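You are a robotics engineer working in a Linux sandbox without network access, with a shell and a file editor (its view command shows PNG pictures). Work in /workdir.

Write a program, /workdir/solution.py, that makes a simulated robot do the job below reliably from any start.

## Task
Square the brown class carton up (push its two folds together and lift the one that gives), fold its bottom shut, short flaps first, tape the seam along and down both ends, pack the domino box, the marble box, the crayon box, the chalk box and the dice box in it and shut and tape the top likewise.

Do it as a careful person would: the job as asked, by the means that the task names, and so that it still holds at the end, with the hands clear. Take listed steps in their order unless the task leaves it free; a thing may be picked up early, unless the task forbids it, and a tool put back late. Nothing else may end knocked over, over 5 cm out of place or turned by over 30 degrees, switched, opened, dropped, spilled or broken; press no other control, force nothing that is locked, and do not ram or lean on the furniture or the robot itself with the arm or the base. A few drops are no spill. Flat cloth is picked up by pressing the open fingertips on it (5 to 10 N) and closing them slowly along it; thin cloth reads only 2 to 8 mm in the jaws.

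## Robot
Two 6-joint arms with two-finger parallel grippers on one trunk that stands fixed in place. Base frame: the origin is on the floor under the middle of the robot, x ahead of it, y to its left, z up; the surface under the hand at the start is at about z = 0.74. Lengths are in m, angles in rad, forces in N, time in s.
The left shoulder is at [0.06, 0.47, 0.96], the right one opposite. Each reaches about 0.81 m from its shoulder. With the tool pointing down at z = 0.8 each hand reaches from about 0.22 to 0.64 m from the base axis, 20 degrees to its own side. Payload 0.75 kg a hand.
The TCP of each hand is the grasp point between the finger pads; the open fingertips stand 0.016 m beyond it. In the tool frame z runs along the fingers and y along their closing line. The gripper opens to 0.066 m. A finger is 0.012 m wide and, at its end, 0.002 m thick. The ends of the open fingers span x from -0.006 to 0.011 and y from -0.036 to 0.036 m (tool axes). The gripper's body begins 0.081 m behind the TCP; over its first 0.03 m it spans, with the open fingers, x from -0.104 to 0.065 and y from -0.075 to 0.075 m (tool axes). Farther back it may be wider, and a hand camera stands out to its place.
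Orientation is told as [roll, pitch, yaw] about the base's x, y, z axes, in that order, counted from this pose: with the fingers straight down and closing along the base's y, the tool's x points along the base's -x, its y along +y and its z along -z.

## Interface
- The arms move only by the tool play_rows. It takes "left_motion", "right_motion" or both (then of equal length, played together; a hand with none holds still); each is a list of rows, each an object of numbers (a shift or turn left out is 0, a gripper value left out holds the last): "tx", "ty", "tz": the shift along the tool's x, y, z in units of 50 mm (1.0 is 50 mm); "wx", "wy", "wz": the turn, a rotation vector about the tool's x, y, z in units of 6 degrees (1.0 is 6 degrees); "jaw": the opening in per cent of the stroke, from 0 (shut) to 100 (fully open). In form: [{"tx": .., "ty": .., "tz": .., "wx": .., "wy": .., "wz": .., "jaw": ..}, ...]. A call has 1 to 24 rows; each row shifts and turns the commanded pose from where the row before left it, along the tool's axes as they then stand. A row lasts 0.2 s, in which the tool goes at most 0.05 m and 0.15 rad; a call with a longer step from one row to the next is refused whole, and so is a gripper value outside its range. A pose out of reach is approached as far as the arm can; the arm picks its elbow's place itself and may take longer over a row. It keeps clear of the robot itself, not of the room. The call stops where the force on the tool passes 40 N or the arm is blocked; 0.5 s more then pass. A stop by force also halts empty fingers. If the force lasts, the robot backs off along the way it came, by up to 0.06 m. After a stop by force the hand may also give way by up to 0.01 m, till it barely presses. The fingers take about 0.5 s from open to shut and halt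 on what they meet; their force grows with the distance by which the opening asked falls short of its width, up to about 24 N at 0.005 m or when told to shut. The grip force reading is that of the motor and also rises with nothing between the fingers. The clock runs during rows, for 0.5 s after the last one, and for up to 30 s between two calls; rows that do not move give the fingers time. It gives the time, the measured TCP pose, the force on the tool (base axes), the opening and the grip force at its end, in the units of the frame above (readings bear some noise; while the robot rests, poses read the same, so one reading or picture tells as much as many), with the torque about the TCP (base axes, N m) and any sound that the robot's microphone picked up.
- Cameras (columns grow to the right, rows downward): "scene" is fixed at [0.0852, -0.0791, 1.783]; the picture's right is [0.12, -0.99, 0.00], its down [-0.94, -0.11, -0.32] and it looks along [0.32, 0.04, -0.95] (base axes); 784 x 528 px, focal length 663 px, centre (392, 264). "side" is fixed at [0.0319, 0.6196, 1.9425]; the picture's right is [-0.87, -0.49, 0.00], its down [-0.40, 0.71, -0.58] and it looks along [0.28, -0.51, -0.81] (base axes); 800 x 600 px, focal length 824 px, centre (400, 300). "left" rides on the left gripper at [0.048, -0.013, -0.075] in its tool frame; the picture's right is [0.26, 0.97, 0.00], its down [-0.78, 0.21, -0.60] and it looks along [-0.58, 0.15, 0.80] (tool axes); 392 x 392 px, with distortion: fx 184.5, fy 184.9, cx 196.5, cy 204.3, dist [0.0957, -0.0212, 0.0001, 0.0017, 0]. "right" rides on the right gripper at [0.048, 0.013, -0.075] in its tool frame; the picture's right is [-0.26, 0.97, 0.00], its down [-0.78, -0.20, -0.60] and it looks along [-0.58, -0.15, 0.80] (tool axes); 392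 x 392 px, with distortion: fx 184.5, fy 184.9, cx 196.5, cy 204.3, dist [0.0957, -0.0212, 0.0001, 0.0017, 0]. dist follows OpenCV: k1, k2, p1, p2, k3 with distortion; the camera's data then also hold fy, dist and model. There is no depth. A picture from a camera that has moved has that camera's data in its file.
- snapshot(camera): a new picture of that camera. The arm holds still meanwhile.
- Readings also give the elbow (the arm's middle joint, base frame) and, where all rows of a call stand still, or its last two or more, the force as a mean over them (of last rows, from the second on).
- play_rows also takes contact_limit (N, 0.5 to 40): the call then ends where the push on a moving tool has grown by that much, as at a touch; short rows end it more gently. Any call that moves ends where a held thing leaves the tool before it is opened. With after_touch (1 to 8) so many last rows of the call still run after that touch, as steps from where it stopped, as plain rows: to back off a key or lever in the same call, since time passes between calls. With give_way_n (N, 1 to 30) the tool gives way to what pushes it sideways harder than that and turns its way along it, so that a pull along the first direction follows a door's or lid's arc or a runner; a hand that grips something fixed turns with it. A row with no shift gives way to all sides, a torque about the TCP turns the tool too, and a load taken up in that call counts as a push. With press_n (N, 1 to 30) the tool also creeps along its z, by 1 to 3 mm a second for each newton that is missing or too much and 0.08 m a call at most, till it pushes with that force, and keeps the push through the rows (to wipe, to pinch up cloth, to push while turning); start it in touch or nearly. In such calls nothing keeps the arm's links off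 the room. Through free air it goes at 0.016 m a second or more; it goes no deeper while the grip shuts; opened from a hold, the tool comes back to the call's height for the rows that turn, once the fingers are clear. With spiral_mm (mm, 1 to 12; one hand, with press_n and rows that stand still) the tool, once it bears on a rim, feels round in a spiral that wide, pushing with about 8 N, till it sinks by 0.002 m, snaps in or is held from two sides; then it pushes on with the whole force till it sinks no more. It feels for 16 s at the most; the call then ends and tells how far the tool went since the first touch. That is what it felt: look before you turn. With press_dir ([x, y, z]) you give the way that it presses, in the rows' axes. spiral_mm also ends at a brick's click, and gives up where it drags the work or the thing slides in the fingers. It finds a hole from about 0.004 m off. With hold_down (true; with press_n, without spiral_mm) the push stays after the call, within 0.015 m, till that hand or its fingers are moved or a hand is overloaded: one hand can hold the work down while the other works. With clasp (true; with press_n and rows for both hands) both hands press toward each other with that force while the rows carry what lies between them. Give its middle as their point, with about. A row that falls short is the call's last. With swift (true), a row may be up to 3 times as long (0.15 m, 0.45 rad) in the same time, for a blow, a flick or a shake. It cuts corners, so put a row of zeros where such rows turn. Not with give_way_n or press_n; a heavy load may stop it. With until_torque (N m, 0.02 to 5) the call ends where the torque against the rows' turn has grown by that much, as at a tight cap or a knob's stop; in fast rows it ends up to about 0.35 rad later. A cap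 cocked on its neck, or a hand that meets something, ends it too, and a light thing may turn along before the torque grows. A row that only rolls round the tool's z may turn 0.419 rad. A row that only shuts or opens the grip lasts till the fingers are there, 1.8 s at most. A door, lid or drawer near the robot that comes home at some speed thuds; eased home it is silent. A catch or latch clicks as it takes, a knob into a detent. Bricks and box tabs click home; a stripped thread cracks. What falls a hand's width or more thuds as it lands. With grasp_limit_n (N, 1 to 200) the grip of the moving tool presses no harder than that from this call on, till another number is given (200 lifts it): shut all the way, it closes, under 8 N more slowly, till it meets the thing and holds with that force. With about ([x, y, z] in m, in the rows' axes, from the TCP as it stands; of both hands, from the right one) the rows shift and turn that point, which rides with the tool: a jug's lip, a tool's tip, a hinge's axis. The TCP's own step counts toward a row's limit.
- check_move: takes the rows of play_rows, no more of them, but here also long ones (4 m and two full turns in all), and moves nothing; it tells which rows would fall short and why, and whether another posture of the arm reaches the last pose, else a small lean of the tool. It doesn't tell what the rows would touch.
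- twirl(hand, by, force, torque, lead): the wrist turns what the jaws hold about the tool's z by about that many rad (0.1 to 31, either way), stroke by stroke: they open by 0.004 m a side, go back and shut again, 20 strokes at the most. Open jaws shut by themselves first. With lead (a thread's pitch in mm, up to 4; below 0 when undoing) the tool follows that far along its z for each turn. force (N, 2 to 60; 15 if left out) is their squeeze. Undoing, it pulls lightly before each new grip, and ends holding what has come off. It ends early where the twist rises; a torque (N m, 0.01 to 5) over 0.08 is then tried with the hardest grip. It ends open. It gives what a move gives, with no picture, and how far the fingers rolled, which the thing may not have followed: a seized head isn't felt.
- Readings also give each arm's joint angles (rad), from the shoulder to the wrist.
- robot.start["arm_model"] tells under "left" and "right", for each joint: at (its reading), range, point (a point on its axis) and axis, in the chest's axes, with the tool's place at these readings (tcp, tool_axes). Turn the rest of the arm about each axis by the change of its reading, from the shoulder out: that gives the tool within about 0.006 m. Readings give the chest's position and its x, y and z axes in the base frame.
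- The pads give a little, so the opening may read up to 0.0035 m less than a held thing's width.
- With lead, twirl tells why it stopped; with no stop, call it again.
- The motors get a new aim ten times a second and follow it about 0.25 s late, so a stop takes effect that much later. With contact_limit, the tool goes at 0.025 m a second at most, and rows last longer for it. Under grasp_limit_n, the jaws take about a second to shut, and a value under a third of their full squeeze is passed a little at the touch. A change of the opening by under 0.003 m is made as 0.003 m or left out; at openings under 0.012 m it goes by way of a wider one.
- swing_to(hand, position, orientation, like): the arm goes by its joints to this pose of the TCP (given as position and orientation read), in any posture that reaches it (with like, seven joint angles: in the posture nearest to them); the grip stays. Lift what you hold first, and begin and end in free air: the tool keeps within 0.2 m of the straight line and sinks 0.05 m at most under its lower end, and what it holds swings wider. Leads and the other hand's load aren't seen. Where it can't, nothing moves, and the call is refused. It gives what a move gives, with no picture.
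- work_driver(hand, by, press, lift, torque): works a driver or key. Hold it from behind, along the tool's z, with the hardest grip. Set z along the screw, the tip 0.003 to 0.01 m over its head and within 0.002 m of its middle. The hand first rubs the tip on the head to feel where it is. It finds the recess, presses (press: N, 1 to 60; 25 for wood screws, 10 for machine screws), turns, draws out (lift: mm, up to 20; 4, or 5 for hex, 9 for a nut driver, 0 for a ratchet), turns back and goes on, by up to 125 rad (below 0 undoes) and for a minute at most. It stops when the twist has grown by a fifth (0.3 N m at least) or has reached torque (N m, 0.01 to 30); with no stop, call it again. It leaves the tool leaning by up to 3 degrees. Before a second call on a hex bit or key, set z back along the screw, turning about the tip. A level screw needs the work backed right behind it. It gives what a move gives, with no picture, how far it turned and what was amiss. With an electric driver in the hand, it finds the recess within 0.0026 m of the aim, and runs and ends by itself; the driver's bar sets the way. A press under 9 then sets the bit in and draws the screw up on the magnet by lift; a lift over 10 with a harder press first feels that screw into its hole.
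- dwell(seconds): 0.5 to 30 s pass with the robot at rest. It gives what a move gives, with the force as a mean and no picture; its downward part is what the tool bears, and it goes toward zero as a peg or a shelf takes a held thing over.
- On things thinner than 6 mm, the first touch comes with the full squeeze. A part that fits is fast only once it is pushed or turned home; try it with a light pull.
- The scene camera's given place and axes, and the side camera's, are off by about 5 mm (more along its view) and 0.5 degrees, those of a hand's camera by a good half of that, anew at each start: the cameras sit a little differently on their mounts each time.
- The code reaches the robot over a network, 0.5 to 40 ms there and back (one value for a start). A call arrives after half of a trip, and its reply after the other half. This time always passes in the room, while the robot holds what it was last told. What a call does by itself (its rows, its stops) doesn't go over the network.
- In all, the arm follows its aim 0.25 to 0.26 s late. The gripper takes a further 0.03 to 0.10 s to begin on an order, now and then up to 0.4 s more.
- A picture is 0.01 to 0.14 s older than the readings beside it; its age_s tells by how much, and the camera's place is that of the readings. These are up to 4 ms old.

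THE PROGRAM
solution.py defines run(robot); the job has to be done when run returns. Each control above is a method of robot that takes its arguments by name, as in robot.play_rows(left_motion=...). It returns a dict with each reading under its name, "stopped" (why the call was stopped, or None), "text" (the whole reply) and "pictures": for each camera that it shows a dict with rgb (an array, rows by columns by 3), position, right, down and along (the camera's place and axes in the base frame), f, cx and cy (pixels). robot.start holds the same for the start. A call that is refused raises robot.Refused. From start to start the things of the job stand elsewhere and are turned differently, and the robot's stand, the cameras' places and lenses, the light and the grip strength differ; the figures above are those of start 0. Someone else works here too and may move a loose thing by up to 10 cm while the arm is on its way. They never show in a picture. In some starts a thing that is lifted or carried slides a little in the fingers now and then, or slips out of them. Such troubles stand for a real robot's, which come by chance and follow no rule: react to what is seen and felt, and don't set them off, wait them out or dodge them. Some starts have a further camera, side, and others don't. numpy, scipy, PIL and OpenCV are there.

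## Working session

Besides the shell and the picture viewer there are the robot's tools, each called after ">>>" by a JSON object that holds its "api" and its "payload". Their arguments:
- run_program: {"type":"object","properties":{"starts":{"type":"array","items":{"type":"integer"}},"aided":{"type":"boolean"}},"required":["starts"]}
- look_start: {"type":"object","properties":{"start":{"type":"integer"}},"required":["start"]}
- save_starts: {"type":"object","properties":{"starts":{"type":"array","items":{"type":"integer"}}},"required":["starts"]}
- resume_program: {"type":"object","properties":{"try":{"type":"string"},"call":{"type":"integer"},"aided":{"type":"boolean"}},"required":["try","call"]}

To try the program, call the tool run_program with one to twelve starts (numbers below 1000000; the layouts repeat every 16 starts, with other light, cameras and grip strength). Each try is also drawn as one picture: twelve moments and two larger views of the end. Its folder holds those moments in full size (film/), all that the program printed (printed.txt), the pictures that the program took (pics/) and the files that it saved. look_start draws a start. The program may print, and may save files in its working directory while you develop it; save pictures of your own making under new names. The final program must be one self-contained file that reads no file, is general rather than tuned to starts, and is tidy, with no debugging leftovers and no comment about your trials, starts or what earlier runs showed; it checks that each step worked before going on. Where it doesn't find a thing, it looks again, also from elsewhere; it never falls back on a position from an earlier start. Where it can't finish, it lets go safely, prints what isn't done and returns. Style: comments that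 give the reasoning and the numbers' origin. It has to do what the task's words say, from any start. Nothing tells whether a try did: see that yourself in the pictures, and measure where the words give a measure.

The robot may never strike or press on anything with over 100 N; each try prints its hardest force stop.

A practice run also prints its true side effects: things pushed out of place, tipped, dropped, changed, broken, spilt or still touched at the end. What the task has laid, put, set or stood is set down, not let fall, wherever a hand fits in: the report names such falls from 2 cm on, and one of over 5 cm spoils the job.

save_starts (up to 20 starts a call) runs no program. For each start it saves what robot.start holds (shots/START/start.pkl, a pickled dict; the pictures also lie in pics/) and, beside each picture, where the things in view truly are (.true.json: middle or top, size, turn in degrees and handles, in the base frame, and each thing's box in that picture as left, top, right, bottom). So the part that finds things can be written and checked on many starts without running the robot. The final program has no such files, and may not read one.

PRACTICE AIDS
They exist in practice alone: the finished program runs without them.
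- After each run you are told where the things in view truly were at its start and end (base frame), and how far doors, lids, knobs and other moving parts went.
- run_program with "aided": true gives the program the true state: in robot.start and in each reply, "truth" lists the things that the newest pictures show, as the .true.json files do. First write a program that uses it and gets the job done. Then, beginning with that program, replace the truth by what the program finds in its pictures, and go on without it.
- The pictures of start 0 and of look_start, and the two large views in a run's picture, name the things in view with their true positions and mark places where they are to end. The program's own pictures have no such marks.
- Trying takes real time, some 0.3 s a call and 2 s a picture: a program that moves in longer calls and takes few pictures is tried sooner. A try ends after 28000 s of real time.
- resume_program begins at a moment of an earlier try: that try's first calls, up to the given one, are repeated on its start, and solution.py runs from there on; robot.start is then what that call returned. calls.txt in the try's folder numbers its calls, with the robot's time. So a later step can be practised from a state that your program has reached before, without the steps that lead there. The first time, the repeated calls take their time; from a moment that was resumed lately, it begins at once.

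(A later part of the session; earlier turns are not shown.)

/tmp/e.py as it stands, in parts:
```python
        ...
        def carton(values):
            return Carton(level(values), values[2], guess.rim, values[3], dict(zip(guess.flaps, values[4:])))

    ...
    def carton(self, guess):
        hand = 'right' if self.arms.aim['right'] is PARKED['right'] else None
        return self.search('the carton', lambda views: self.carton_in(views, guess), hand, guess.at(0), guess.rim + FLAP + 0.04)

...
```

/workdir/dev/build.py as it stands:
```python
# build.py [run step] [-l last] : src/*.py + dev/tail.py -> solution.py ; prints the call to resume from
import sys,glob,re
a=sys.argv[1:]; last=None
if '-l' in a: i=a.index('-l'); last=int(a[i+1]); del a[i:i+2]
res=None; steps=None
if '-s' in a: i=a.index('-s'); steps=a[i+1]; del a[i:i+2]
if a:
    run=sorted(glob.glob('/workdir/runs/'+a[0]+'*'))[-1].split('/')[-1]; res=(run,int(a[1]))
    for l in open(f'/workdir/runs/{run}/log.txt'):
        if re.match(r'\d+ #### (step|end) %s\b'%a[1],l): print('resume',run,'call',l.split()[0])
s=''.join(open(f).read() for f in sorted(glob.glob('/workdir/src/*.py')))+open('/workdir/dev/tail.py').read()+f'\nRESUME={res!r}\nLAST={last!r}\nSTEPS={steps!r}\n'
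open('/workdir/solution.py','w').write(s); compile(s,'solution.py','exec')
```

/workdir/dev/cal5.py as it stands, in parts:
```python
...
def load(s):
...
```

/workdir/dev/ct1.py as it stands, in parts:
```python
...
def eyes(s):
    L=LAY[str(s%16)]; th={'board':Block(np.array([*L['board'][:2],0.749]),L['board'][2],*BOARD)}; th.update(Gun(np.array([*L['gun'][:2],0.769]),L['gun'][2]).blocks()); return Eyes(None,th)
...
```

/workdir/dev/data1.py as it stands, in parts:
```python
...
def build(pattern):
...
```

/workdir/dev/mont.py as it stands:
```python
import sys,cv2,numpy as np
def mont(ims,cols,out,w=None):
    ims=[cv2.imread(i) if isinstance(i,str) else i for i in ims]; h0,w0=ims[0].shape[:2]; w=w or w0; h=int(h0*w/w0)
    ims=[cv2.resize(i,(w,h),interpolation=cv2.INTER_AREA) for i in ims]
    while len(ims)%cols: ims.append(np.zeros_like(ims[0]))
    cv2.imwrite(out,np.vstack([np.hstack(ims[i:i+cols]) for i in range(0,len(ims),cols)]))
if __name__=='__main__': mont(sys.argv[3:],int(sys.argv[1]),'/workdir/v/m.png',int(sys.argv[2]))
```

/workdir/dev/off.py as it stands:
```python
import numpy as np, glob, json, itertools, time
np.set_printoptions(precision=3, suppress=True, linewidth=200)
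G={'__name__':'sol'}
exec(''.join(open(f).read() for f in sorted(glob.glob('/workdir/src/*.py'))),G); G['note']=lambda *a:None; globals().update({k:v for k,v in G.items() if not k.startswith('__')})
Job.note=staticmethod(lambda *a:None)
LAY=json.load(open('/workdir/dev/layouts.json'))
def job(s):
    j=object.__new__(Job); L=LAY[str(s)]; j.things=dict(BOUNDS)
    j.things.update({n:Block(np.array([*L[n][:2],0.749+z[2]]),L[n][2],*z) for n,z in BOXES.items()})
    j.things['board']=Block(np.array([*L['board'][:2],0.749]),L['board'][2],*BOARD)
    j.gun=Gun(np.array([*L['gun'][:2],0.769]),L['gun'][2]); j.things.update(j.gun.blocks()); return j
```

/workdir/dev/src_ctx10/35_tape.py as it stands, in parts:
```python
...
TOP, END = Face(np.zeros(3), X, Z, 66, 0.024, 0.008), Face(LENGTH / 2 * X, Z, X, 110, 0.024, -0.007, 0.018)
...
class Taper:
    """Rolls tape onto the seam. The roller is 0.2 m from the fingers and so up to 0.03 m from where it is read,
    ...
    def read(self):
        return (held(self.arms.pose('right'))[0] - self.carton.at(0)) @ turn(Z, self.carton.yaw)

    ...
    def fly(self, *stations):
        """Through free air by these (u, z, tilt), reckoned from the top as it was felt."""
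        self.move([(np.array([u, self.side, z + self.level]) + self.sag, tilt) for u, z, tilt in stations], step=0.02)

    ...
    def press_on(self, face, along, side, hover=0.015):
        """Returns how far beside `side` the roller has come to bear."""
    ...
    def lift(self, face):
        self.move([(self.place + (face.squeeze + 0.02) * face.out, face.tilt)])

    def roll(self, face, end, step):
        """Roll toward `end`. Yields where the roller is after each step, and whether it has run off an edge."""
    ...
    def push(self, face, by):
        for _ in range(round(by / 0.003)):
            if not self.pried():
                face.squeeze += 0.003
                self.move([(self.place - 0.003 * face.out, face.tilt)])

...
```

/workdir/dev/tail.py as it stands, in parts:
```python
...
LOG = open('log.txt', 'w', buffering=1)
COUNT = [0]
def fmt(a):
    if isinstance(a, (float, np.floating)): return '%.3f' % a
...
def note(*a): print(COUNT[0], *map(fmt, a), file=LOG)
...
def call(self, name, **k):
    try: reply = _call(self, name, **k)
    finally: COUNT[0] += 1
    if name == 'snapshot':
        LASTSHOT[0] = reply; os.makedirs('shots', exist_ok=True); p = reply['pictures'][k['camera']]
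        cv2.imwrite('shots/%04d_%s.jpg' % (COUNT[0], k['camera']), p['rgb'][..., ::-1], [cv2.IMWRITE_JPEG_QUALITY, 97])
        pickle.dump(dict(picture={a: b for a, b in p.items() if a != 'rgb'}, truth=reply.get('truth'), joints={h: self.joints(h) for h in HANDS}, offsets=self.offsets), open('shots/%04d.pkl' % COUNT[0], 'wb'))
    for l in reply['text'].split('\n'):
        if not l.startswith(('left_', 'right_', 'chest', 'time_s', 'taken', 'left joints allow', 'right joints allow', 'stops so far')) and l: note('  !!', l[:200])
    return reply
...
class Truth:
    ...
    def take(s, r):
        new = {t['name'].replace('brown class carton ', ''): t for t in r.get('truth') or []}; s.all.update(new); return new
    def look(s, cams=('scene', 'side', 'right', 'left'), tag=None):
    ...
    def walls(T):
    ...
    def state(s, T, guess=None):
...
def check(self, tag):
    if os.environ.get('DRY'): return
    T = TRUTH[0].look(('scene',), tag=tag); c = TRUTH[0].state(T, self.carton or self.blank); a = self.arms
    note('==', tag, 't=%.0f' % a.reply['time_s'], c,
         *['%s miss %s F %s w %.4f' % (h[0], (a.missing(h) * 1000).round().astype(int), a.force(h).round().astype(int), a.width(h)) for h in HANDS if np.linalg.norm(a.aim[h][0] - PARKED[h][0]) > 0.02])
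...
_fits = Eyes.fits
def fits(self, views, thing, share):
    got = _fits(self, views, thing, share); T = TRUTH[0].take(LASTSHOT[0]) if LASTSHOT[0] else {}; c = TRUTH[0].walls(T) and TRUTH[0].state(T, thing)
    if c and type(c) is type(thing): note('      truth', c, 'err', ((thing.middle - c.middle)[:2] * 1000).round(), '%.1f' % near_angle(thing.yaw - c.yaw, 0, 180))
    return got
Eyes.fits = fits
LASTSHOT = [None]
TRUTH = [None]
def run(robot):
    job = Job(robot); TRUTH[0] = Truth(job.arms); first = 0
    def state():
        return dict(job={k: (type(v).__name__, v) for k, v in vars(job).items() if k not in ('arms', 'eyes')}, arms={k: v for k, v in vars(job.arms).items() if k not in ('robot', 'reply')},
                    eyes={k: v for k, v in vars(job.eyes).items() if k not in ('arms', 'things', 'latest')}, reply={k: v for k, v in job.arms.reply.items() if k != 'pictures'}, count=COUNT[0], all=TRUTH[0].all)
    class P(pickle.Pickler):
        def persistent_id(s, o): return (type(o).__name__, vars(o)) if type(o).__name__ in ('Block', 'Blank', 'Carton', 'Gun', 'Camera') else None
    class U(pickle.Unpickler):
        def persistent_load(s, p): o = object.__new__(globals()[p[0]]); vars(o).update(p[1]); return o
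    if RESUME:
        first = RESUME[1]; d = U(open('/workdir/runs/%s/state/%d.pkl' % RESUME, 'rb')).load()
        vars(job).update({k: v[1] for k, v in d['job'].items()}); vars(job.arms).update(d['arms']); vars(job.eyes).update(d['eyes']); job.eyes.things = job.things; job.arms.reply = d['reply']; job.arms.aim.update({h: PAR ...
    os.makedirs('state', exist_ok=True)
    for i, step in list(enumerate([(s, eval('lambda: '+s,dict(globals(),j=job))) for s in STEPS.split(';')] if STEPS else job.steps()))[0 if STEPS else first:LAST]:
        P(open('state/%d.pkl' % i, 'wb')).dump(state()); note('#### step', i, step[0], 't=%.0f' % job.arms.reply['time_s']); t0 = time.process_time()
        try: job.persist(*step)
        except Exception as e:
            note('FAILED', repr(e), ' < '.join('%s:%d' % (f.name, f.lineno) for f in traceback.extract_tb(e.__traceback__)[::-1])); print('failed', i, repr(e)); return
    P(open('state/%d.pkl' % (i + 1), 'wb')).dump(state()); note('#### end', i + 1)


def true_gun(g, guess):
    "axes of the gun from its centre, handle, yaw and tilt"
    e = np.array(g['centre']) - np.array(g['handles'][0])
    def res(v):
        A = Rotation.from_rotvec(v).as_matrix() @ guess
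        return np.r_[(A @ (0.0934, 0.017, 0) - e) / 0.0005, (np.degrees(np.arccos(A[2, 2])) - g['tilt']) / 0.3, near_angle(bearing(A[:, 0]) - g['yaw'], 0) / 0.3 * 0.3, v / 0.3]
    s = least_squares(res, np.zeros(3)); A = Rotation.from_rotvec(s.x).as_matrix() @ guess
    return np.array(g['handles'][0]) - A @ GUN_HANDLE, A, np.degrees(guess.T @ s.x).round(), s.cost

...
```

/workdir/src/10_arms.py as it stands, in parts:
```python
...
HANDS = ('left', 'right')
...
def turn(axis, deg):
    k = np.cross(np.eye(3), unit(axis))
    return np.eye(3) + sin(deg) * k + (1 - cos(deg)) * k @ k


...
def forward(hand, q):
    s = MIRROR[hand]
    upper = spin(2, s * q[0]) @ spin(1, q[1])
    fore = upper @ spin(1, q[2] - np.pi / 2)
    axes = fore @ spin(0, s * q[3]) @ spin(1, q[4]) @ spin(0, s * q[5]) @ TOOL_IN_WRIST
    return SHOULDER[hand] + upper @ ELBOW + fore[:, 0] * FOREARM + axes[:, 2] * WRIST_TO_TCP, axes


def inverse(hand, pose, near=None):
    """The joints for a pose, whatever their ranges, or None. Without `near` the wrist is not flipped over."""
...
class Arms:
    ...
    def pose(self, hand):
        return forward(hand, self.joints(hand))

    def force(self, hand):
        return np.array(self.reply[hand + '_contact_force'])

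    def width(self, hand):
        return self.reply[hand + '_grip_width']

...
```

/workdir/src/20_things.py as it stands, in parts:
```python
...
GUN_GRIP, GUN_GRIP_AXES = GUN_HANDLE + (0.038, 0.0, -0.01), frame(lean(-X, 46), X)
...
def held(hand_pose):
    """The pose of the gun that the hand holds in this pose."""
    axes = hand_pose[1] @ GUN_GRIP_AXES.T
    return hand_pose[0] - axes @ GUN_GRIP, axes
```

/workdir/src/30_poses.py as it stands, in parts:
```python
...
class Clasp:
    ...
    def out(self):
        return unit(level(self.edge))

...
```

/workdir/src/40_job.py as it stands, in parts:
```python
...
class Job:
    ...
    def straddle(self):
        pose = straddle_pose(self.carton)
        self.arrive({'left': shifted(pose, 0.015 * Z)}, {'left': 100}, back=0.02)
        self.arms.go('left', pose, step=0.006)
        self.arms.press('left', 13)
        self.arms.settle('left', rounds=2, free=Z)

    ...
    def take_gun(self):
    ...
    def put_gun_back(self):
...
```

```bash
cd /workdir; cp -r src dev/src_ctx11; python3 - <<'E'
import re
s=open('dev/tail.py').read()
s=s.replace("""    got = _fits(self, views, thing, share); T = TRUTH[0].take(LASTSHOT[0]) if LASTSHOT[0] else {}; c = TRUTH[0].walls(T) and TRUTH[0].state(T, thing)
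""","""    got = _fits(self, views, thing, share); T = TRUTH[0].take(LASTSHOT[0]) if LASTSHOT[0] else {}
    try: c = TRUTH[0].walls(T) and TRUTH[0].state(T, thing)
    except Exception: c = None
""")
s=s.replace("""    T = TRUTH[0].look(('scene',), tag=tag); c = TRUTH[0].state(T, self.carton or self.blank); a = self.arms
""","""    T = TRUTH[0].look(('scene',), tag=tag); a = self.arms
    try: c = TRUTH[0].state(T, self.carton or self.blank)
    except Exception: c = None
""")
s=s.replace("""    finally:
        for h in paths:
""","""    finally:
        pickle.dump(dict(call=COUNT[0], sent=dict(self.sent), offsets=self.offsets, reply={k: v for k, v in self.reply.items() if k.startswith(('left_', 'right_'))}), RAW); RAW.flush()
        for h in paths:
""")
s=s.replace("COUNT = [0]\n","COUNT = [0]; RAW = open('raw.pkl', 'wb')\n")
s=s.replace("job.arms.reply = d['reply'];","job.arms.reply = d['reply'] if 'left_position' not in robot.start else robot.start;")
s+='''

def in_hand(j, tag, cam='right'):
    "the gun's true pose against the one reckoned from the joints, and its roller on the carton"
    T = TRUTH[0].look([cam]); g = T.get('blue tape gun')
    if not g or not g.get('handles'): return note('GUN', tag, 'unseen')
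    a = j.arms; p0, R0 = held(a.pose('right')); p, R, off, cost = true_gun(g, R0); c = j.carton; A = turn(Z, c.yaw)
    note('GUN', tag, 'twist/swivel/pry', off, 'grip', ((p + R @ GUN_GRIP - p0 - R0 @ GUN_GRIP) @ R0 * 1000).round(), 'true', ((p - c.at(0)) @ A * 1000).round(), 'read', ((p0 - c.at(0)) @ A * 1000).round(),
         'axis', (A.T @ R[:, 2]).round(2), 'F', (a.force('right') @ A).round(1), 'w %.1f' % (1000 * a.width('right')), 'ff %.0f' % a.reply['right_finger_force'], a.sounds)
'''
s=s.replace("np.degrees(guess.T @ s.x).round(), s.cost","np.degrees(guess.T @ s.x).round(1), s.cost")
open('dev/tail.py','w').write(s)
b=open('dev/build.py').read()
b=b.replace("+open('/workdir/dev/tail.py').read()+","+open('/workdir/dev/tail.py').read()+(open('/workdir/dev/exp.py').read() if steps else '')+")
open('dev/build.py','w').write(b)
E
cat > dev/exp.py <<'E'

def ready(j):
    j.carton = j.eyes.carton(replace(j.carton, flaps=dict.fromkeys(j.carton.flaps, 90.0))); j.check('ready'); j.straddle(); j.take_gun(); in_hand(j, 'taken')
def exp1(j):
    ready(j); t = Taper(j.arms, j.carton); in_hand(j, 'hover')
    for i in range(3):
        t.press_on(t.top, 0.01 + 0.04 * (i % 2), 0.01); in_hand(j, 'pressed'); t.lift(t.top); in_hand(j, 'lifted')
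    t.press_on(t.top, 0, 0.01)
    for k, (at, off) in enumerate(t.roll(t.top, 0.1, 0.009)):
        if k % 3 == 0: in_hand(j, 'roll')
    t.lift(t.top); in_hand(j, 'lifted'); t.side = 0.005
    t.fly((0.165, 0.03, 72), (0.165, -0.02, 88)); in_hand(j, 'beyond')
    for tilt in (110, 140):
        face = replace(END, tilt=tilt, squeeze=0.018)
        t.press_on(face, -0.02, 0.005, 0.025); in_hand(j, 'end %d' % tilt)
        for _ in range(6):
            t.push(face, 0.003); in_hand(j, 'push %.3f' % face.squeeze)
        t.lift(face); in_hand(j, 'lifted')
    t.fly((0.165, 0.0, 100), (0.155, 0.015, 85), (0.135, 0.05, 72), (0.1, 0.1, 66)); j.put_gun_back()
E
python3 dev/build.py 096_start2 4 -s "exp1(j)"
```

```text
resume 096_start2 call 154
```

>>> {"api": "resume_program", "payload": {"try": "096_start2", "call": 442, "aided": true}}

```text
start 2: the program ran to its end; ended at 804 s after 128 calls; force stops 0; side effects: class carton back bottom is still touched; class carton front bottom is still touched; picture: runs/097_start2/film.png
truly, at the start (base frame, m): domino box middle [0.423, 0.085, 0.767], turned -89.0 degrees; brown class carton inside top [0.354, -0.165, 0.828], turned -92.0 degrees; marble box middle [0.402, 0.218, 0.768], turned -96.0 degrees; crayon box middle [0.572, 0.209, 0.763], turned -94.0 degrees; chalk box middle [0.523, 0.081, 0.762], turned -87.0 degrees; dice box middle [0.486, 0.21, 0.765], turned -90.0 degrees; brown class carton left wall middle [0.399, -0.131, 0.749], turned to 2.0 degrees (shut 90.0, open 0.0); brown class carton front bottom flap middle [0.304, -0.163, 0.742], turned to 0.0 degrees (shut 90.0, open 0.0); brown class carton left bottom flap middle [0.309, -0.128, 0.749], turned to 0.0 degrees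 (shut 90.0, open 0.0); brown class carton back wall middle [0.392, -0.336, 0.752], turned to 178.0 degrees (shut 90.0, open 0.0); brown class carton back bottom flap middle [0.298, -0.333, 0.752], turned to 0.0 degrees (shut 90.0, open 0.0); brown class carton left top flap middle [0.489, -0.134, 0.749], turned to 0.0 degrees (shut 90.0, open 0.0); brown class carton front top flap middle [0.492, -0.17, 0.742], turned to 0.0 degrees (shut 90.0, open 0.0); brown class carton right wall middle [0.391, -0.371, 0.745], turned to 2.0 degrees (shut 90.0, open 0.0); brown class carton back top flap middle [0.486, -0.339, 0.752], turned to 0.0 degrees (shut 90.0, open 0.0); brown class carton right bottom flap middle [0.301, -0.368, 0.745], turned to -0.0 degrees (shut 90.0, open 0.0)
truly, at the end (base frame, m): brown class carton middle [0.323, -0.232, 0.876], turned -44.0 degrees; domino box middle [0.424, 0.084, 0.767], turned -89.0 degrees; brown class carton inside top [0.383, -0.169, 0.921], turned -44.0 degrees; marble box middle [0.402, 0.218, 0.768], turned -96.0 degrees; crayon box middle [0.572, 0.21, 0.763], turned -94.0 degrees; chalk box middle [0.523, 0.081, 0.762], turned -87.0 degrees; dice box middle [0.486, 0.211, 0.765], turned -90.0 degrees; brown class carton left bottom flap middle [0.326, -0.114, 0.923], turned to 90.0 degrees (shut 90.0, open 0.0); brown class carton left wall middle [0.295, -0.085, 0.876], turned to 90.1 degrees (shut 90.0, open 0.0); brown class carton back bottom flap middle [0.413, -0.137, 0.927], turned to 90.3 degrees (shut 90.0, open 0.0); brown class carton front bottom flap middle [0.353, -0.2, 0.927], turned to 90.3 degrees (shut 90.0, open 0.0); brown class carton back wall middle [0.443, -0.106, 0.876], turned to 89.9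 degrees (shut 90.0, open 0.0); brown class carton left top flap middle [0.295, -0.085, 0.786], turned to 0.0 degrees (shut 90.0, open 0.0); brown class carton right bottom flap middle [0.44, -0.223, 0.923], turned to 90.0 degrees (shut 90.0, open 0.0); brown class carton back top flap middle [0.439, -0.11, 0.782], turned to 6.6 degrees (shut 90.0, open 0.0); brown class carton front top flap middle [0.323, -0.232, 0.783], turned to 0.3 degrees (shut 90.0, open 0.0)
truly, parts that move: brown class carton left wall turns from 90 (shut) to 0 (open) degrees: 2 at the start, 2 to 135 on the way, 90.1 at the end; brown class carton front bottom flap turns from 90 (shut) to 0 (open) degrees: 0 at the start, -25.5 to 90.3 on the way, 90.3 at the end; brown class carton left bottom flap turns from 90 (shut) to 0 (open) degrees: 0 at the start, -2.1 to 125.2 on the way, 90 at the end; brown class carton back wall turns from 90 (shut) to 0 (open) degrees: 178 at the start, 45 to 178 on the way, 89.9 at the end; brown class carton back bottom flap turns from 90 (shut) to 0 (open) degrees: 0 at the start, -27.7 to 90.3 on the way, 90.3 at the end; brown class carton left top flap turns from 90 (shut) to 0 (open) degrees: 0 at the start, -0.4 to 0.1 on the way, 0 at the end; brown class carton front top flap turns from 90 (shut) to 0 (open) degrees: 0 at the start, -1.6 to 4.3 on the way, 0.3 at the end; brown class carton right wall turns from 90 (shut) to 0 (open) degrees: 2 at the start, 2 to 135 on the way, 90.1 at the end
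```

```bash
cd /workdir; grep -E "GUN|FAIL|SNAG|==" runs/097*/log.txt | cut -c1-210; cat > dev/kq.py <<'E'
exec(open('/workdir/dev/off.py').read())
import pickle,sys
from scipy.spatial.transform import Rotation
def raw(run):
    f=open(glob.glob('/workdir/runs/%s*/raw.pkl'%run)[0],'rb'); out=[]
    while True:
        try: out.append(pickle.load(f))
        except EOFError: return out
def jac(hand,q):
    p,R=forward(hand,q); J=np.zeros((6,6))
    for i in range(6):
        d=np.zeros(6); d[i]=1e-5; p1,R1=forward(hand,q+d); J[:3,i]=(p1-p)/1e-5; J[3:,i]=Rotation.from_matrix(R1@R.T).as_rotvec()/1e-5
    return J
if __name__=='__main__':
  for hand in HANDS:
    D=[];T=[]
    for r in raw(sys.argv[1]):
        a=r['reply']; q=np.array(a[hand+'_joint angles'])[[0,1,3,4,5,6]]; qs=inverse(hand,r['sent'][hand],q)
        if qs is None: continue
        D.append(q-qs); T.append(jac(hand,q).T@np.r_[a[hand+'_contact_force'],a[hand+'_torque']])
    D=np.array(D);T=np.array(T)
    for i in range(6):
        k,b=np.polyfit(D[:,i],T[:,i],1); print(hand,i,'k %.1f b %.2f  rms %.3f of %.3f'%(k,b,np.std(T[:,i]-k*D[:,i]-b),np.std(T[:,i])), 'dq range',np.percentile(D[:,i],[5,25,50,75,95]))
E
python3 dev/kq.py 097
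```

```text
156 == ready t=688 C(0.382,-0.169 y-44.0 c90 Lnan Rnan Nnan Fnan)
180 GUN taken twist/swivel/pry [-0.8  2.  -0.5] grip [-7.  0. -0.] true [ 494. -353.   75.] read [ 502. -353.   81.] axis [0.07 0.02 1.  ] F [ 0.9  0.3 -6.4] w 21.8 ff 28 []
183 GUN hover twist/swivel/pry [-1.2  1.5 -0.3] grip [ 0. -2. -1.] true [66.  5. 62.] read [69. -1. 64.] axis [ 0.02 -1.    0.02] F [ 0.7  3.9 -1.8] w 21.8 ff 28 []
189 GUN pressed twist/swivel/pry [-0.5 -0.6 -0.2] grip [-0. -3. -2.] true [11. 10. 13.] read [14. 10. 14.] axis [ 0.02 -1.   -0.  ] F [-2.   2.4  8.7] w 21.8 ff 28 ['rip']
191 GUN lifted twist/swivel/pry [-0.5 -0.3 -0.2] grip [-1. -3. -2.] true [ 6.  1. 42.] read [10.  0. 42.] axis [-0.01 -1.    0.02] F [-0.6 -2.9 -5.5] w 21.8 ff 28 ['rip']
196 GUN pressed twist/swivel/pry [ 0.5 -1.3  0.2] grip [-0. -3. -1.] true [51.  7. 14.] read [53. 10. 14.] axis [ 0.01 -1.   -0.  ] F [-2.7  0.9  9.4] w 21.8 ff 28 ['rip']
198 GUN lifted twist/swivel/pry [ 0.4 -0.6  0. ] grip [ 0. -3. -2.] true [48. -0. 39.] read [50. -1. 40.] axis [-0.02 -1.    0.02] F [ 0.  -2.3 -6. ] w 21.8 ff 28 ['rip']
204 GUN pressed twist/swivel/pry [-1.1 -1.3  0.3] grip [-0. -3. -2.] true [13.  8. 13.] read [15. 11. 13.] axis [ 0.03 -1.    0.02] F [-1.7  1.   9.7] w 21.8 ff 28 ['rip']
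206 GUN lifted twist/swivel/pry [ 0.9 -0.7  0.2] grip [-1. -2. -3.] true [ 9.  2. 39.] read [10.  1. 39.] axis [-0.04 -1.    0.02] F [ 0.8 -1.6 -5.4] w 21.8 ff 27 ['rip']
213 GUN roll twist/swivel/pry [-0.8 -1.7  0.3] grip [-0. -3. -2.] true [ 8.  6. 13.] read [10. 11. 13.] axis [ 0.02 -1.    0.02] F [-1.9  1.7  8.5] w 21.8 ff 28 ['rip']
217 GUN roll twist/swivel/pry [ 0.1 -1.4  0.6] grip [ 1. -3. -2.] true [37.  9. 13.] read [37. 11. 14.] axis [ 0. -1.  0.] F [-1.9  1.4  7.9] w 21.8 ff 27 ['rip', 'rip']
221 GUN roll twist/swivel/pry [-0.6 -1.8  0.7] grip [-0. -3. -2.] true [64.  6. 13.] read [65. 11. 13.] axis [ 0.01 -1.    0.02] F [-2.6  0.8  7.9] w 21.8 ff 28 ['rip', 'rip', 'rip', 'rip']
225 GUN roll twist/swivel/pry [-0.9 -1.8  0.1] grip [-0. -3. -2.] true [90.  7. 13.] read [92. 11. 13.] axis [ 0.02 -1.    0.02] F [-1.4  0.5  8.5] w 21.8 ff 28 ['rip', 'rip', 'rip', 'rip', 'rip']
228 GUN lifted twist/swivel/pry [-0.6 -1.3  0.5] grip [ 0. -3. -2.] true [97. -2. 37.] read [98.  0. 38.] axis [-0.01 -1.    0.03] F [ 0.5 -2.7 -6.4] w 21.8 ff 28 ['rip', 'rip', 'rip', 'rip', 'rip', 'rip']
230 GUN beyond twist/swivel/pry [ 1.9 -0.7  0. ] grip [ 0. -1. -2.] true [162.  -0. -14.] read [164.  -1. -14.] axis [-0.04 -1.    0.03] F [-1.7 -1.9 -6. ] w 21.8 ff 28 ['rip', 'rip', 'rip', 'rip', 'rip', 'rip'
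238 GUN end 110 twist/swivel/pry [ 0.7 -0.6  1.1] grip [ 2. -0. -1.] true [134.   8. -26.] read [132.   9. -22.] axis [-0.   -1.    0.04] F [ 5.7  3.2 -4. ] w 21.8 ff 29 []
240 GUN push 0.021 twist/swivel/pry [ 0.7 -0.6  1.3] grip [ 2. -1. -1.] true [134.   8. -26.] read [132.   9. -22.] axis [-0.01 -1.    0.03] F [ 7.1  2.9 -3.3] w 21.8 ff 28 []
242 GUN push 0.024 twist/swivel/pry [ 1.9 -0.4  1.6] grip [ 2. -0. -1.] true [134.   9. -27.] read [130.   8. -22.] axis [-0.03 -1.    0.04] F [ 7.4  3.  -3. ] w 21.8 ff 28 []
244 GUN push 0.027 twist/swivel/pry [ 1.8 -0.3  2. ] grip [ 2. -0. -2.] true [134.  10. -27.] read [129.   8. -22.] axis [-0.03 -1.    0.03] F [ 7.   2.7 -2.5] w 21.8 ff 28 []
246 GUN push 0.030 twist/swivel/pry [-1.3 -0.4  2.3] grip [ 2. -1. -1.] true [133.   6. -28.] read [126.   8. -23.] axis [ 0.03 -1.    0.02] F [ 7.1  3.2 -1.4] w 22.1 ff 27 ['rip']
248 GUN push 0.033 twist/swivel/pry [-1.3 -0.5  3.1] grip [ 2. -1. -1.] true [134.   6. -29.] read [125.   7. -22.] axis [ 0.02 -1.    0.02] F [ 7.3  3.4 -2.8] w 22.1 ff 28 ['rip']
250 GUN push 0.036 twist/swivel/pry [ 0.4 -0.3  3.5] grip [ 2. -1. -1.] true [133.   8. -29.] read [123.   7. -22.] axis [-0.01 -1.    0.02] F [ 8.1  3.2 -2.7] w 22.4 ff 28 ['rip']
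252 GUN lifted twist/swivel/pry [-0.2  1.   1. ] grip [ 2. -0. -1.] true [154.  15. -17.] read [152.  11. -12.] axis [-0. -1.  0.] F [-3.4 -2.7 -4.2] w 21.8 ff 28 ['rip']
260 GUN end 140 twist/swivel/pry [0.4 1.  1.7] grip [ 2.  2. -0.] true [134.  14. -29.] read [131.  10. -21.] axis [-0.02 -1.   -0.  ] F [10.3  3.7 -4.5] w 21.8 ff 28 []
262 GUN push 0.021 twist/swivel/pry [0.5 0.9 1.5] grip [ 2.  1. -0.] true [132.  13. -29.] read [131.   9. -22.] axis [-0.02 -1.   -0.  ] F [ 9.9  4.5 -3.3] w 21.8 ff 28 []
264 GUN push 0.024 twist/swivel/pry [-0.5 -0.3  2.4] grip [ 2.  1. -1.] true [133.   8. -31.] read [130.   9. -22.] axis [ 0. -1.  0.] F [11.7  3.8 -4.2] w 22.1 ff 28 []
266 GUN push 0.027 twist/swivel/pry [-1.4  0.1  3.2] grip [ 3.  2. -0.] true [134.   8. -35.] read [128.   8. -22.] axis [ 0.01 -1.   -0.02] F [10.8  3.3 -3.7] w 22.1 ff 28 []
268 GUN push 0.030 twist/swivel/pry [-1.9 -0.4  3. ] grip [ 3.  2. -0.] true [133.   5. -35.] read [128.   8. -23.] axis [ 0.01 -1.   -0.02] F [10.5  3.5 -4.4] w 22.4 ff 27 []
270 GUN push 0.033 twist/swivel/pry [-1.9 -0.1  4.1] grip [ 2.  1. -0.] true [133.   6. -39.] read [126.   7. -24.] axis [ 0.01 -1.   -0.02] F [11.1  2.9 -3.4] w 22.4 ff 28 ['rip']
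272 GUN push 0.036 twist/swivel/pry [-1.5  0.1  4.5] grip [ 2.  1. -0.] true [133.   6. -40.] read [125.   6. -24.] axis [-0.   -1.   -0.02] F [10.5  2.7 -3.7] w 22.4 ff 28 ['rip']
274 GUN lifted twist/swivel/pry [-1.7  0.4  2.6] grip [2. 1. 0.] true [159.  15. -18.] read [155.  15.  -8.] axis [ 0.01 -1.   -0.02] F [-5.  -2.9 -4.7] w 22.1 ff 28 ['rip', 'rip']
left 0 k 42.9 b 0.08  rms 0.343 of 0.361 dq range [-0.01  -0.01  -0.01  -0.009 -0.003]
left 1 k 384.8 b -3.21  rms 0.571 of 2.455 dq range [-0.014 -0.014 -0.014 -0.014  0.006]
left 2 k 229.8 b -4.63  rms 0.589 of 1.790 dq range [-0.007 -0.005 -0.005 -0.005  0.02 ]
left 3 k 63.0 b 0.42  rms 0.181 of 0.336 dq range [-0.026 -0.024 -0.024 -0.024 -0.011]
left 4 k 88.6 b -0.34  rms 0.258 of 0.464 dq range [-0.014 -0.01  -0.01  -0.009  0.004]
left 5 k 3.1 b -0.02  rms 0.029 of 0.032 dq range [-0.01  -0.01  -0.01  -0.008 -0.001]
right 0 k 81.6 b 0.13  rms 0.607 of 1.277 dq range [-0.037 -0.008 -0.003  0.003  0.01 ]
right 1 k 58.0 b -0.55  rms 1.609 of 2.045 dq range [-0.012 -0.001  0.015  0.027  0.059]
right 2 k 74.7 b 1.25  rms 1.592 of 1.873 dq range [-0.044 -0.027 -0.019 -0.011  0.001]
right 3 k 27.9 b -0.36  rms 0.364 of 0.536 dq range [-0.013 -0.008  0.005  0.015  0.023]
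right 4 k -17.1 b -0.40  rms 0.948 of 0.970 dq range [-0.026  0.005  0.008  0.013  0.018]
right 5 k 8.8 b 0.01  rms 0.169 of 0.216 dq range [-0.037 -0.019 -0.012  0.001  0.012]
```

```bash
cd /workdir; ls runs/097*/shots/*.jpg | sed 's/.*\///' | tr '\n' ' '; python3 dev/mont.py 3 392 runs/097*/shots/{0180,0183,0189,0225,0238,0260}_right.jpg
```

```text
0155_scene.jpg 0156_scene.jpg 0171_right.jpg 0175_right.jpg 0180_right.jpg 0183_right.jpg 0189_right.jpg 0191_right.jpg 0196_right.jpg 0198_right.jpg 0204_right.jpg 0206_right.jpg 0213_right.jpg 0217_right.jpg 0221_right.jpg 0225_right.jpg 0228_right.jpg 0230_right.jpg 0238_right.jpg 0240_right.jpg 0242_right.jpg 0244_right.jpg 0246_right.jpg 0248_right.jpg 0250_right.jpg 0252_right.jpg 0260_right.jpg 0262_right.jpg 0264_right.jpg 0266_right.jpg 0268_right.jpg 0270_right.jpg 0272_right.jpg 0274_right.jpg 
```

View /workdir/v/m.png

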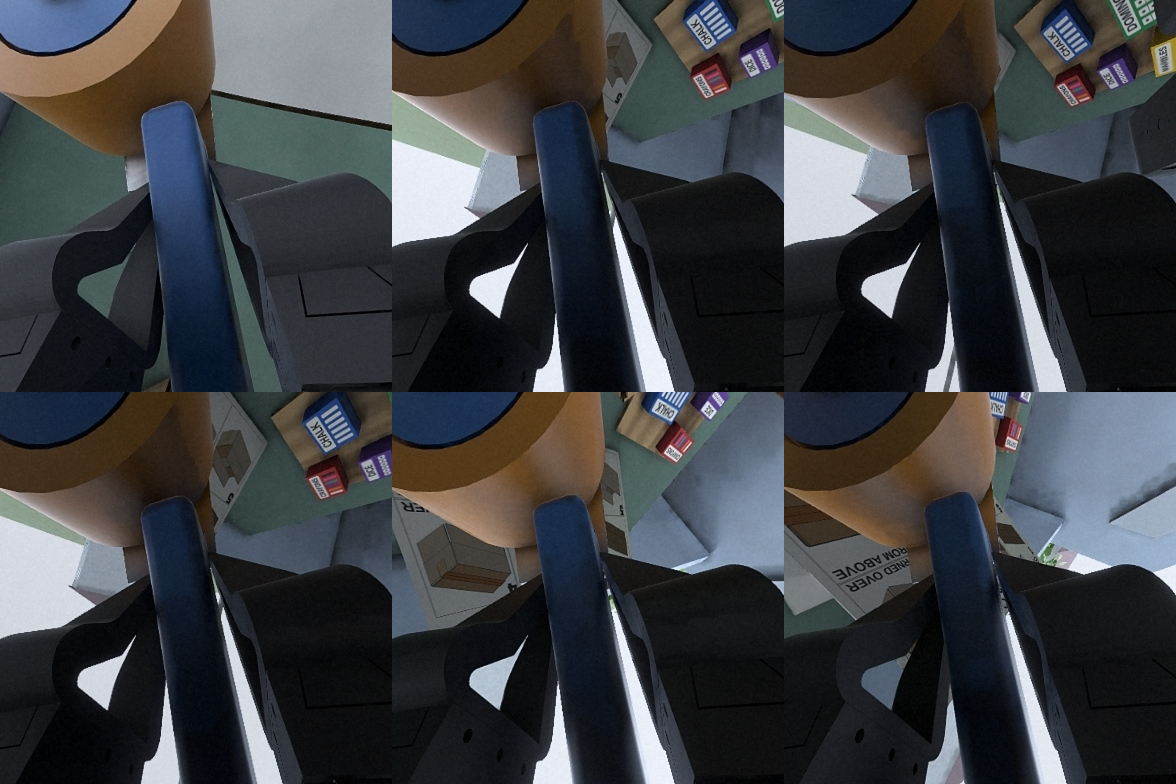

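```bash
cd /workdir; awk '$1>=261 && $1<=328' runs/096_start3/log.txt | cut -c1-150 | sed 's/ q \[.*//' | head -80; python3 dev/mont.py 3 520 runs/096_start3/shots/{0279,0303,0328}_scene.jpg
```

```text
261 fit C(0.376,-0.167 y-43.2 c88 L68 R74 N-13 F-9) 0.960 0.014
261 bench C(0.375,-0.165 y-42.0 c90 L0 R0 N0 F0) 0.034
261 room 0.034 0.018
262     ~ r t=483.2 at [ 0.364 -0.204  1.057] miss [3 3 3] rot [0 0 0] bias [0 0 0] F [-2 -1 -1] w 0.0658
263     ~ r t=484.4 at [ 0.364 -0.175  1.011] miss [-3 -1 -5] rot [0 0 0] bias [2 2 2] F [ 0 -1  1] w 0.0658
264     ~ r t=485.1 at [ 0.362 -0.174  1.007] miss [ 0 -2 -1] rot [0 0 0] bias [ 0  1 -2] F [0 0 0] w 0.0658
265     ~ r t=486.0 at [ 0.36  -0.163  0.981] miss [-1 -1 -2] rot [0 0 0] bias [ 0  1 -2] F [1 0 1] w 0.0658
266     ~ r t=487.5 at [ 0.357 -0.159  0.925] miss [ 1 -5 -4] rot [0 0 0] bias [ 0  1 -2] F [0 0 3] w 0.0658
267     ~ r t=488.2 at [ 0.357 -0.159  0.923] miss [ 1 -4 -2] rot [0 0 0] bias [ 1 -2 -5] F [0 2 4] w 0.0658
268     ~ r t=489.0 at [ 0.358 -0.163  0.92 ] miss [0 0 1] rot [0 0 0] bias [ 2 -6 -6] F [1 2 3] w 0.0655
270     ~ l t=495.4 at [0.314 0.04  1.033] miss [-4 -1  7] rot [-1  1  0] bias [0 0 0] F [-1 -1  1] w 0.0655
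271     ~ l t=496.9 at [ 0.373 -0.029  0.978] miss [ 3 -4 11] rot [-1  0  0] bias [-3 -1  6] F [0 2 0] w 0.0655
272     ~ l t=497.6 at [ 0.375 -0.034  0.986] miss [0 0 3] rot [0 0 0] bias [-1 -4 14] F [-1  1  1] w 0.0655
273     ~ l t=498.4 at [ 0.375 -0.034  0.986] miss [0 0 3] rot [0 0 0] bias [-1 -4 14] F [-2  2  1] w 0.0655
274     ~ l t=499.1 at [ 0.376 -0.034  0.988] miss [-1  1  1] rot [0 0 0] bias [-1 -4 17] F [-1  2  0] w 0.0655
275     ~ l t=500.2 at [ 0.375 -0.035  0.989] miss [0 2 0] rot [0 0 0] bias [-1 -4 17] F [-1 -1 -1] w 0.0026
276     ~ l t=502.6 at [ 0.361 -0.051  0.989] miss [-3 -1  0] rot [ 1 -1 -1] bias [-1 -4 17] F [0 2 0] w 0.0026
277     ~ l t=505.0 at [ 0.347 -0.067  0.982] miss [-4 -1 -3] rot [ 2  0 -1] bias [-3 -5 16] F [0 3 1] w 0.0029
278     ~ l t=507.5 at [ 0.333 -0.08   0.962] miss [-2  0 -2] rot [0 0 0] bias [-6 -5 14] F [0 2 3] w 0.0029
279 == far in t=508 C(0.370,-0.169 y-43.2 c89 L103 R100 N-10 F56) l miss [-2  0 -2] F [0 2 3] w 0.0029 r miss [0 2 3] F [0 0 4] w 0.0655
281     ~ l t=514.2 at [ 0.341 -0.073  0.974] miss [1 3 3] rot [-2  2  1] bias [-7 -5 12] F [ 2 -4  4] w 0.0026
282     ~ l t=515.2 at [ 0.342 -0.073  0.974] miss [-1  1  0] rot [0 1 0] bias [0 0 0] F [-3  2  8] w 0.0026
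283     ~ l t=516.1 at [ 0.343 -0.071  0.963] miss [-2 -2 10] rot [-1  1  0] bias [0 0 0] F [0 0 1] w 0.0464
284     ~ l t=517.4 at [ 0.287 -0.043  0.964] miss [-4 -1 24] rot [-3  0  0] bias [0 0 0] F [ 0 -4 -1] w 0.0464
286     ~ l t=524.5 at [ 0.406 -0.008  1.032] miss [-3 -2  9] rot [-2  1  0] bias [0 0 0] F [ 0 -1  1] w 0.0000
287     ~ l t=525.6 at [ 0.395 -0.052  0.993] miss [ 2 -3  9] rot [-1 -1  0] bias [-3 -1  8] F [-3  3 -2] w 0.0000
288     ~ l t=526.3 at [ 0.397 -0.055  0.998] miss [-1  0  3] rot [0 0 0] bias [-1 -4 15] F [-2  1  0] w 0.0000
289     ~ l t=527.0 at [ 0.397 -0.055  0.999] miss [-1  1  3] rot [0 0 0] bias [-2 -3 17] F [0 0 0] w 0.0000
290     ~ l t=528.0 at [ 0.394 -0.068  0.988] miss [ 0 -1  0] rot [0 0 0] bias [-2 -3 17] F [-2  2  0] w 0.0000
291     ~ l t=529.3 at [ 0.386 -0.081  0.983] miss [-6 -2 -5] rot [1 1 0] bias [-2 -3 17] F [0 2 1] w 0.0000
292     ~ l t=530.4 at [ 0.38  -0.09   0.974] miss [-7 -2 -8] rot [ 1  0 -1] bias [-6 -5 13] F [-1  2  6] w 0.0000
293     ~ r t=532.3 at [ 0.369 -0.216  1.014] miss [ 1  0 10] rot [ 0 -1  0] bias [0 0 0] F [ 1  1 -2] w 0.0658
294     ~ l t=533.4 at [ 0.364 -0.099  0.947] miss [3 2 1] rot [0 0 0] bias [-12  -6   7] F [0 0 2] w 0.0000
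295     ~ l t=534.2 at [ 0.364 -0.099  0.938] miss [3 1 0] rot [0 0 0] bias [-9 -5  7] F [0 1 8] w 0.0000
296     ~ l t=535.1 at [ 0.365 -0.101  0.938] miss [2 3 0] rot [1 0 0] bias [-7 -4 -2] F [ 0  2 10] w 0.0000
297     ~ l t=536.0 at [ 0.364 -0.098  0.919] miss [ 3  0 20] rot [0 0 0] bias [-7 -4 -8] F [0 0 1] w 0.0000
298     ~ l t=536.9 at [ 0.364 -0.097  0.906] miss [ 3 -1 33] rot [-1  0  0] bias [ -7  -4 -20] F [1 0 0] w 0.0000
299     ~ l t=537.8 at [ 0.364 -0.098  0.895] miss [ 3  0 44] rot [0 0 0] bias [ -7  -4 -32] F [ 1 -1  1] w 0.0000
300     ~ l t=538.8 at [ 0.363 -0.097  0.881] miss [ 4 -1 57] rot [0 0 0] bias [ -7  -4 -44] F [0 0 1] w 0.0000
301     ~ l t=539.7 at [ 0.364 -0.098  0.87 ] miss [ 3  0 69] rot [0 0 0] bias [ -7  -4 -56] F [ 0 -1  1] w 0.0000
302     ~ r t=542.8 at [ 0.222 -0.623  1.112] miss [-2  3  8] rot [-2  0  0] bias [0 0 0] F [ 2 -1  1] w 0.0658
303 fit C(0.356,-0.214 y-32.1 c90 L90 R90 N-15 F90) 0.852 0.008
303       truth C(0.351,-0.215 y-32.8 c90 L85 R85 N-10 F29) err [5. 1.] 0.7
304     ~ r t=547.5 at [ 0.308 -0.361  1.109] miss [1 4 0] rot [-1  0  0] bias [0 0 0] F [0 0 1] w 0.0658
305     ~ r t=548.6 at [ 0.313 -0.329  1.057] miss [ 0 -2 -2] rot [-1  0  0] bias [1 3 0] F [1 0 1] w 0.0658
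306     ~ r t=549.8 at [ 0.318 -0.307  1.012] miss [ 0 -2 -1] rot [0 0 0] bias [1 3 0] F [0 0 1] w 0.0658
307     ~ r t=551.5 at [ 0.335 -0.278  1.019] miss [2 0 3] rot [0 0 0] bias [1 3 0] F [-2 -2  0] w 0.0658
308     ~ r t=552.8 at [ 0.353 -0.255  1.019] miss [-1  2  0] rot [0 0 0] bias [2 3 2] F [-2 -4  2] w 0.0661
309     ~ r t=554.1 at [ 0.369 -0.238  1.003] miss [-3  6 -3] rot [0 0 0] bias [2 5 2] F [-4 -8  5] w 0.0661
310     ~ r t=555.4 at [ 0.374 -0.222  0.977] miss [-3 -1 -4] rot [0 0 0] bias [-1  9  0] F [-1 -5  9] w 0.0661
311     ~ r t=556.4 at [ 0.374 -0.22   0.961] miss [-2 -2 -1] rot [0 1 0] bias [-4  8 -4] F [ 1 -3  8] w 0.0655
312     ~ r t=557.1 at [ 0.372 -0.22   0.951] miss [-1 -3 -3] rot [0 0 0] bias [-5  7 -4] F [ 2 -3  9] w 0.0653
313     ~ l t=558.0 at [ 0.372 -0.083  0.861] miss [ 1 -8 38] rot [-3 -1  0] bias [0 0 0] F [ 0  0 -2] w 0.0000
314     ~ l t=559.3 at [ 0.376 -0.091  0.892] miss [-3  0  7] rot [-1  0  0] bias [ 1 -6 31] F [ 0 -1 -2] w 0.0000
316     ~ l t=566.6 at [ 0.227 -0.129  0.978] miss [-5 -2 33] rot [-3  0  0] bias [0 0 0] F [ 0 -3  1] w 0.0655
317     ~ l t=567.5 at [ 0.231 -0.157  0.98 ] miss [ 27   4 -12] rot [0 0 2] bias [-4 -1 27] F [-6 12  4] w 0.0650
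318     ~ l t=568.6 at [ 0.233 -0.163  0.98 ] miss [ 25  10 -11] rot [2 0 2] bias [18  1 17] F [-9 12  8] w 0.0655
319     ~ l t=569.8 at [ 0.239 -0.162  0.977] miss [19  9 -9] rot [1 0 2] bias [38 10  8] F [-11   8  11] w 0.0655
320     ~ l t=570.7 at [ 0.244 -0.173  0.974] miss [ 26  12 -20] rot [3 0 2] bias [38 10  8] F [-12  10  16] w 0.0658
321     ~ l t=571.6 at [ 0.252 -0.171  0.969] miss [ 18  10 -15] rot [2 0 0] bias [42 14 -6] F [-11  12  18] w 0.0655
322     ~ l t=572.3 at [ 0.253 -0.169  0.969] miss [ 17   9 -15] rot [ 1  0 -1] bias [ 40  16 -12] F [-12  12  22] w 0.0658
323     ~ l t=573.4 at [ 0.255 -0.172  0.966] miss [ 15  11 -27] rot [ 3  1 -1] bias [ 40  16 -12] F [-11   5  26] w 0.0658
324     ~ l t=574.1 at [ 0.259 -0.166  0.959] miss [ 11   5 -19] rot [0 0 0] bias [40 19 -9] F [-11   9  21] w 0.0655
325     ~ l t=574.9 at [ 0.259 -0.166  0.959] miss [ 11   5 -19] rot [0 0 0] bias [40 19 -8] F [-12   6  23] w 0.0655
326     ~ r t=576.6 at [ 0.396 -0.242  1.033] miss [ 1 -1 12] rot [ 0 -1  0] bias [0 0 0] F [ 1  1 -2] w 0.0658
327     ~ r t=580.9 at [ 0.222 -0.622  1.112] miss [-2  2  8] rot [-2  0  0] bias [0 0 0] F [ 1 -2  1] w 0.0658
328 fit C(0.380,-0.235 y31.0 c90 L90 R90 N90 F90) 0.714 0.032
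328       truth C(0.375,-0.233 y30.0 c88 L89 R88 N53 F28) err [ 5. -2.] 1.0
```

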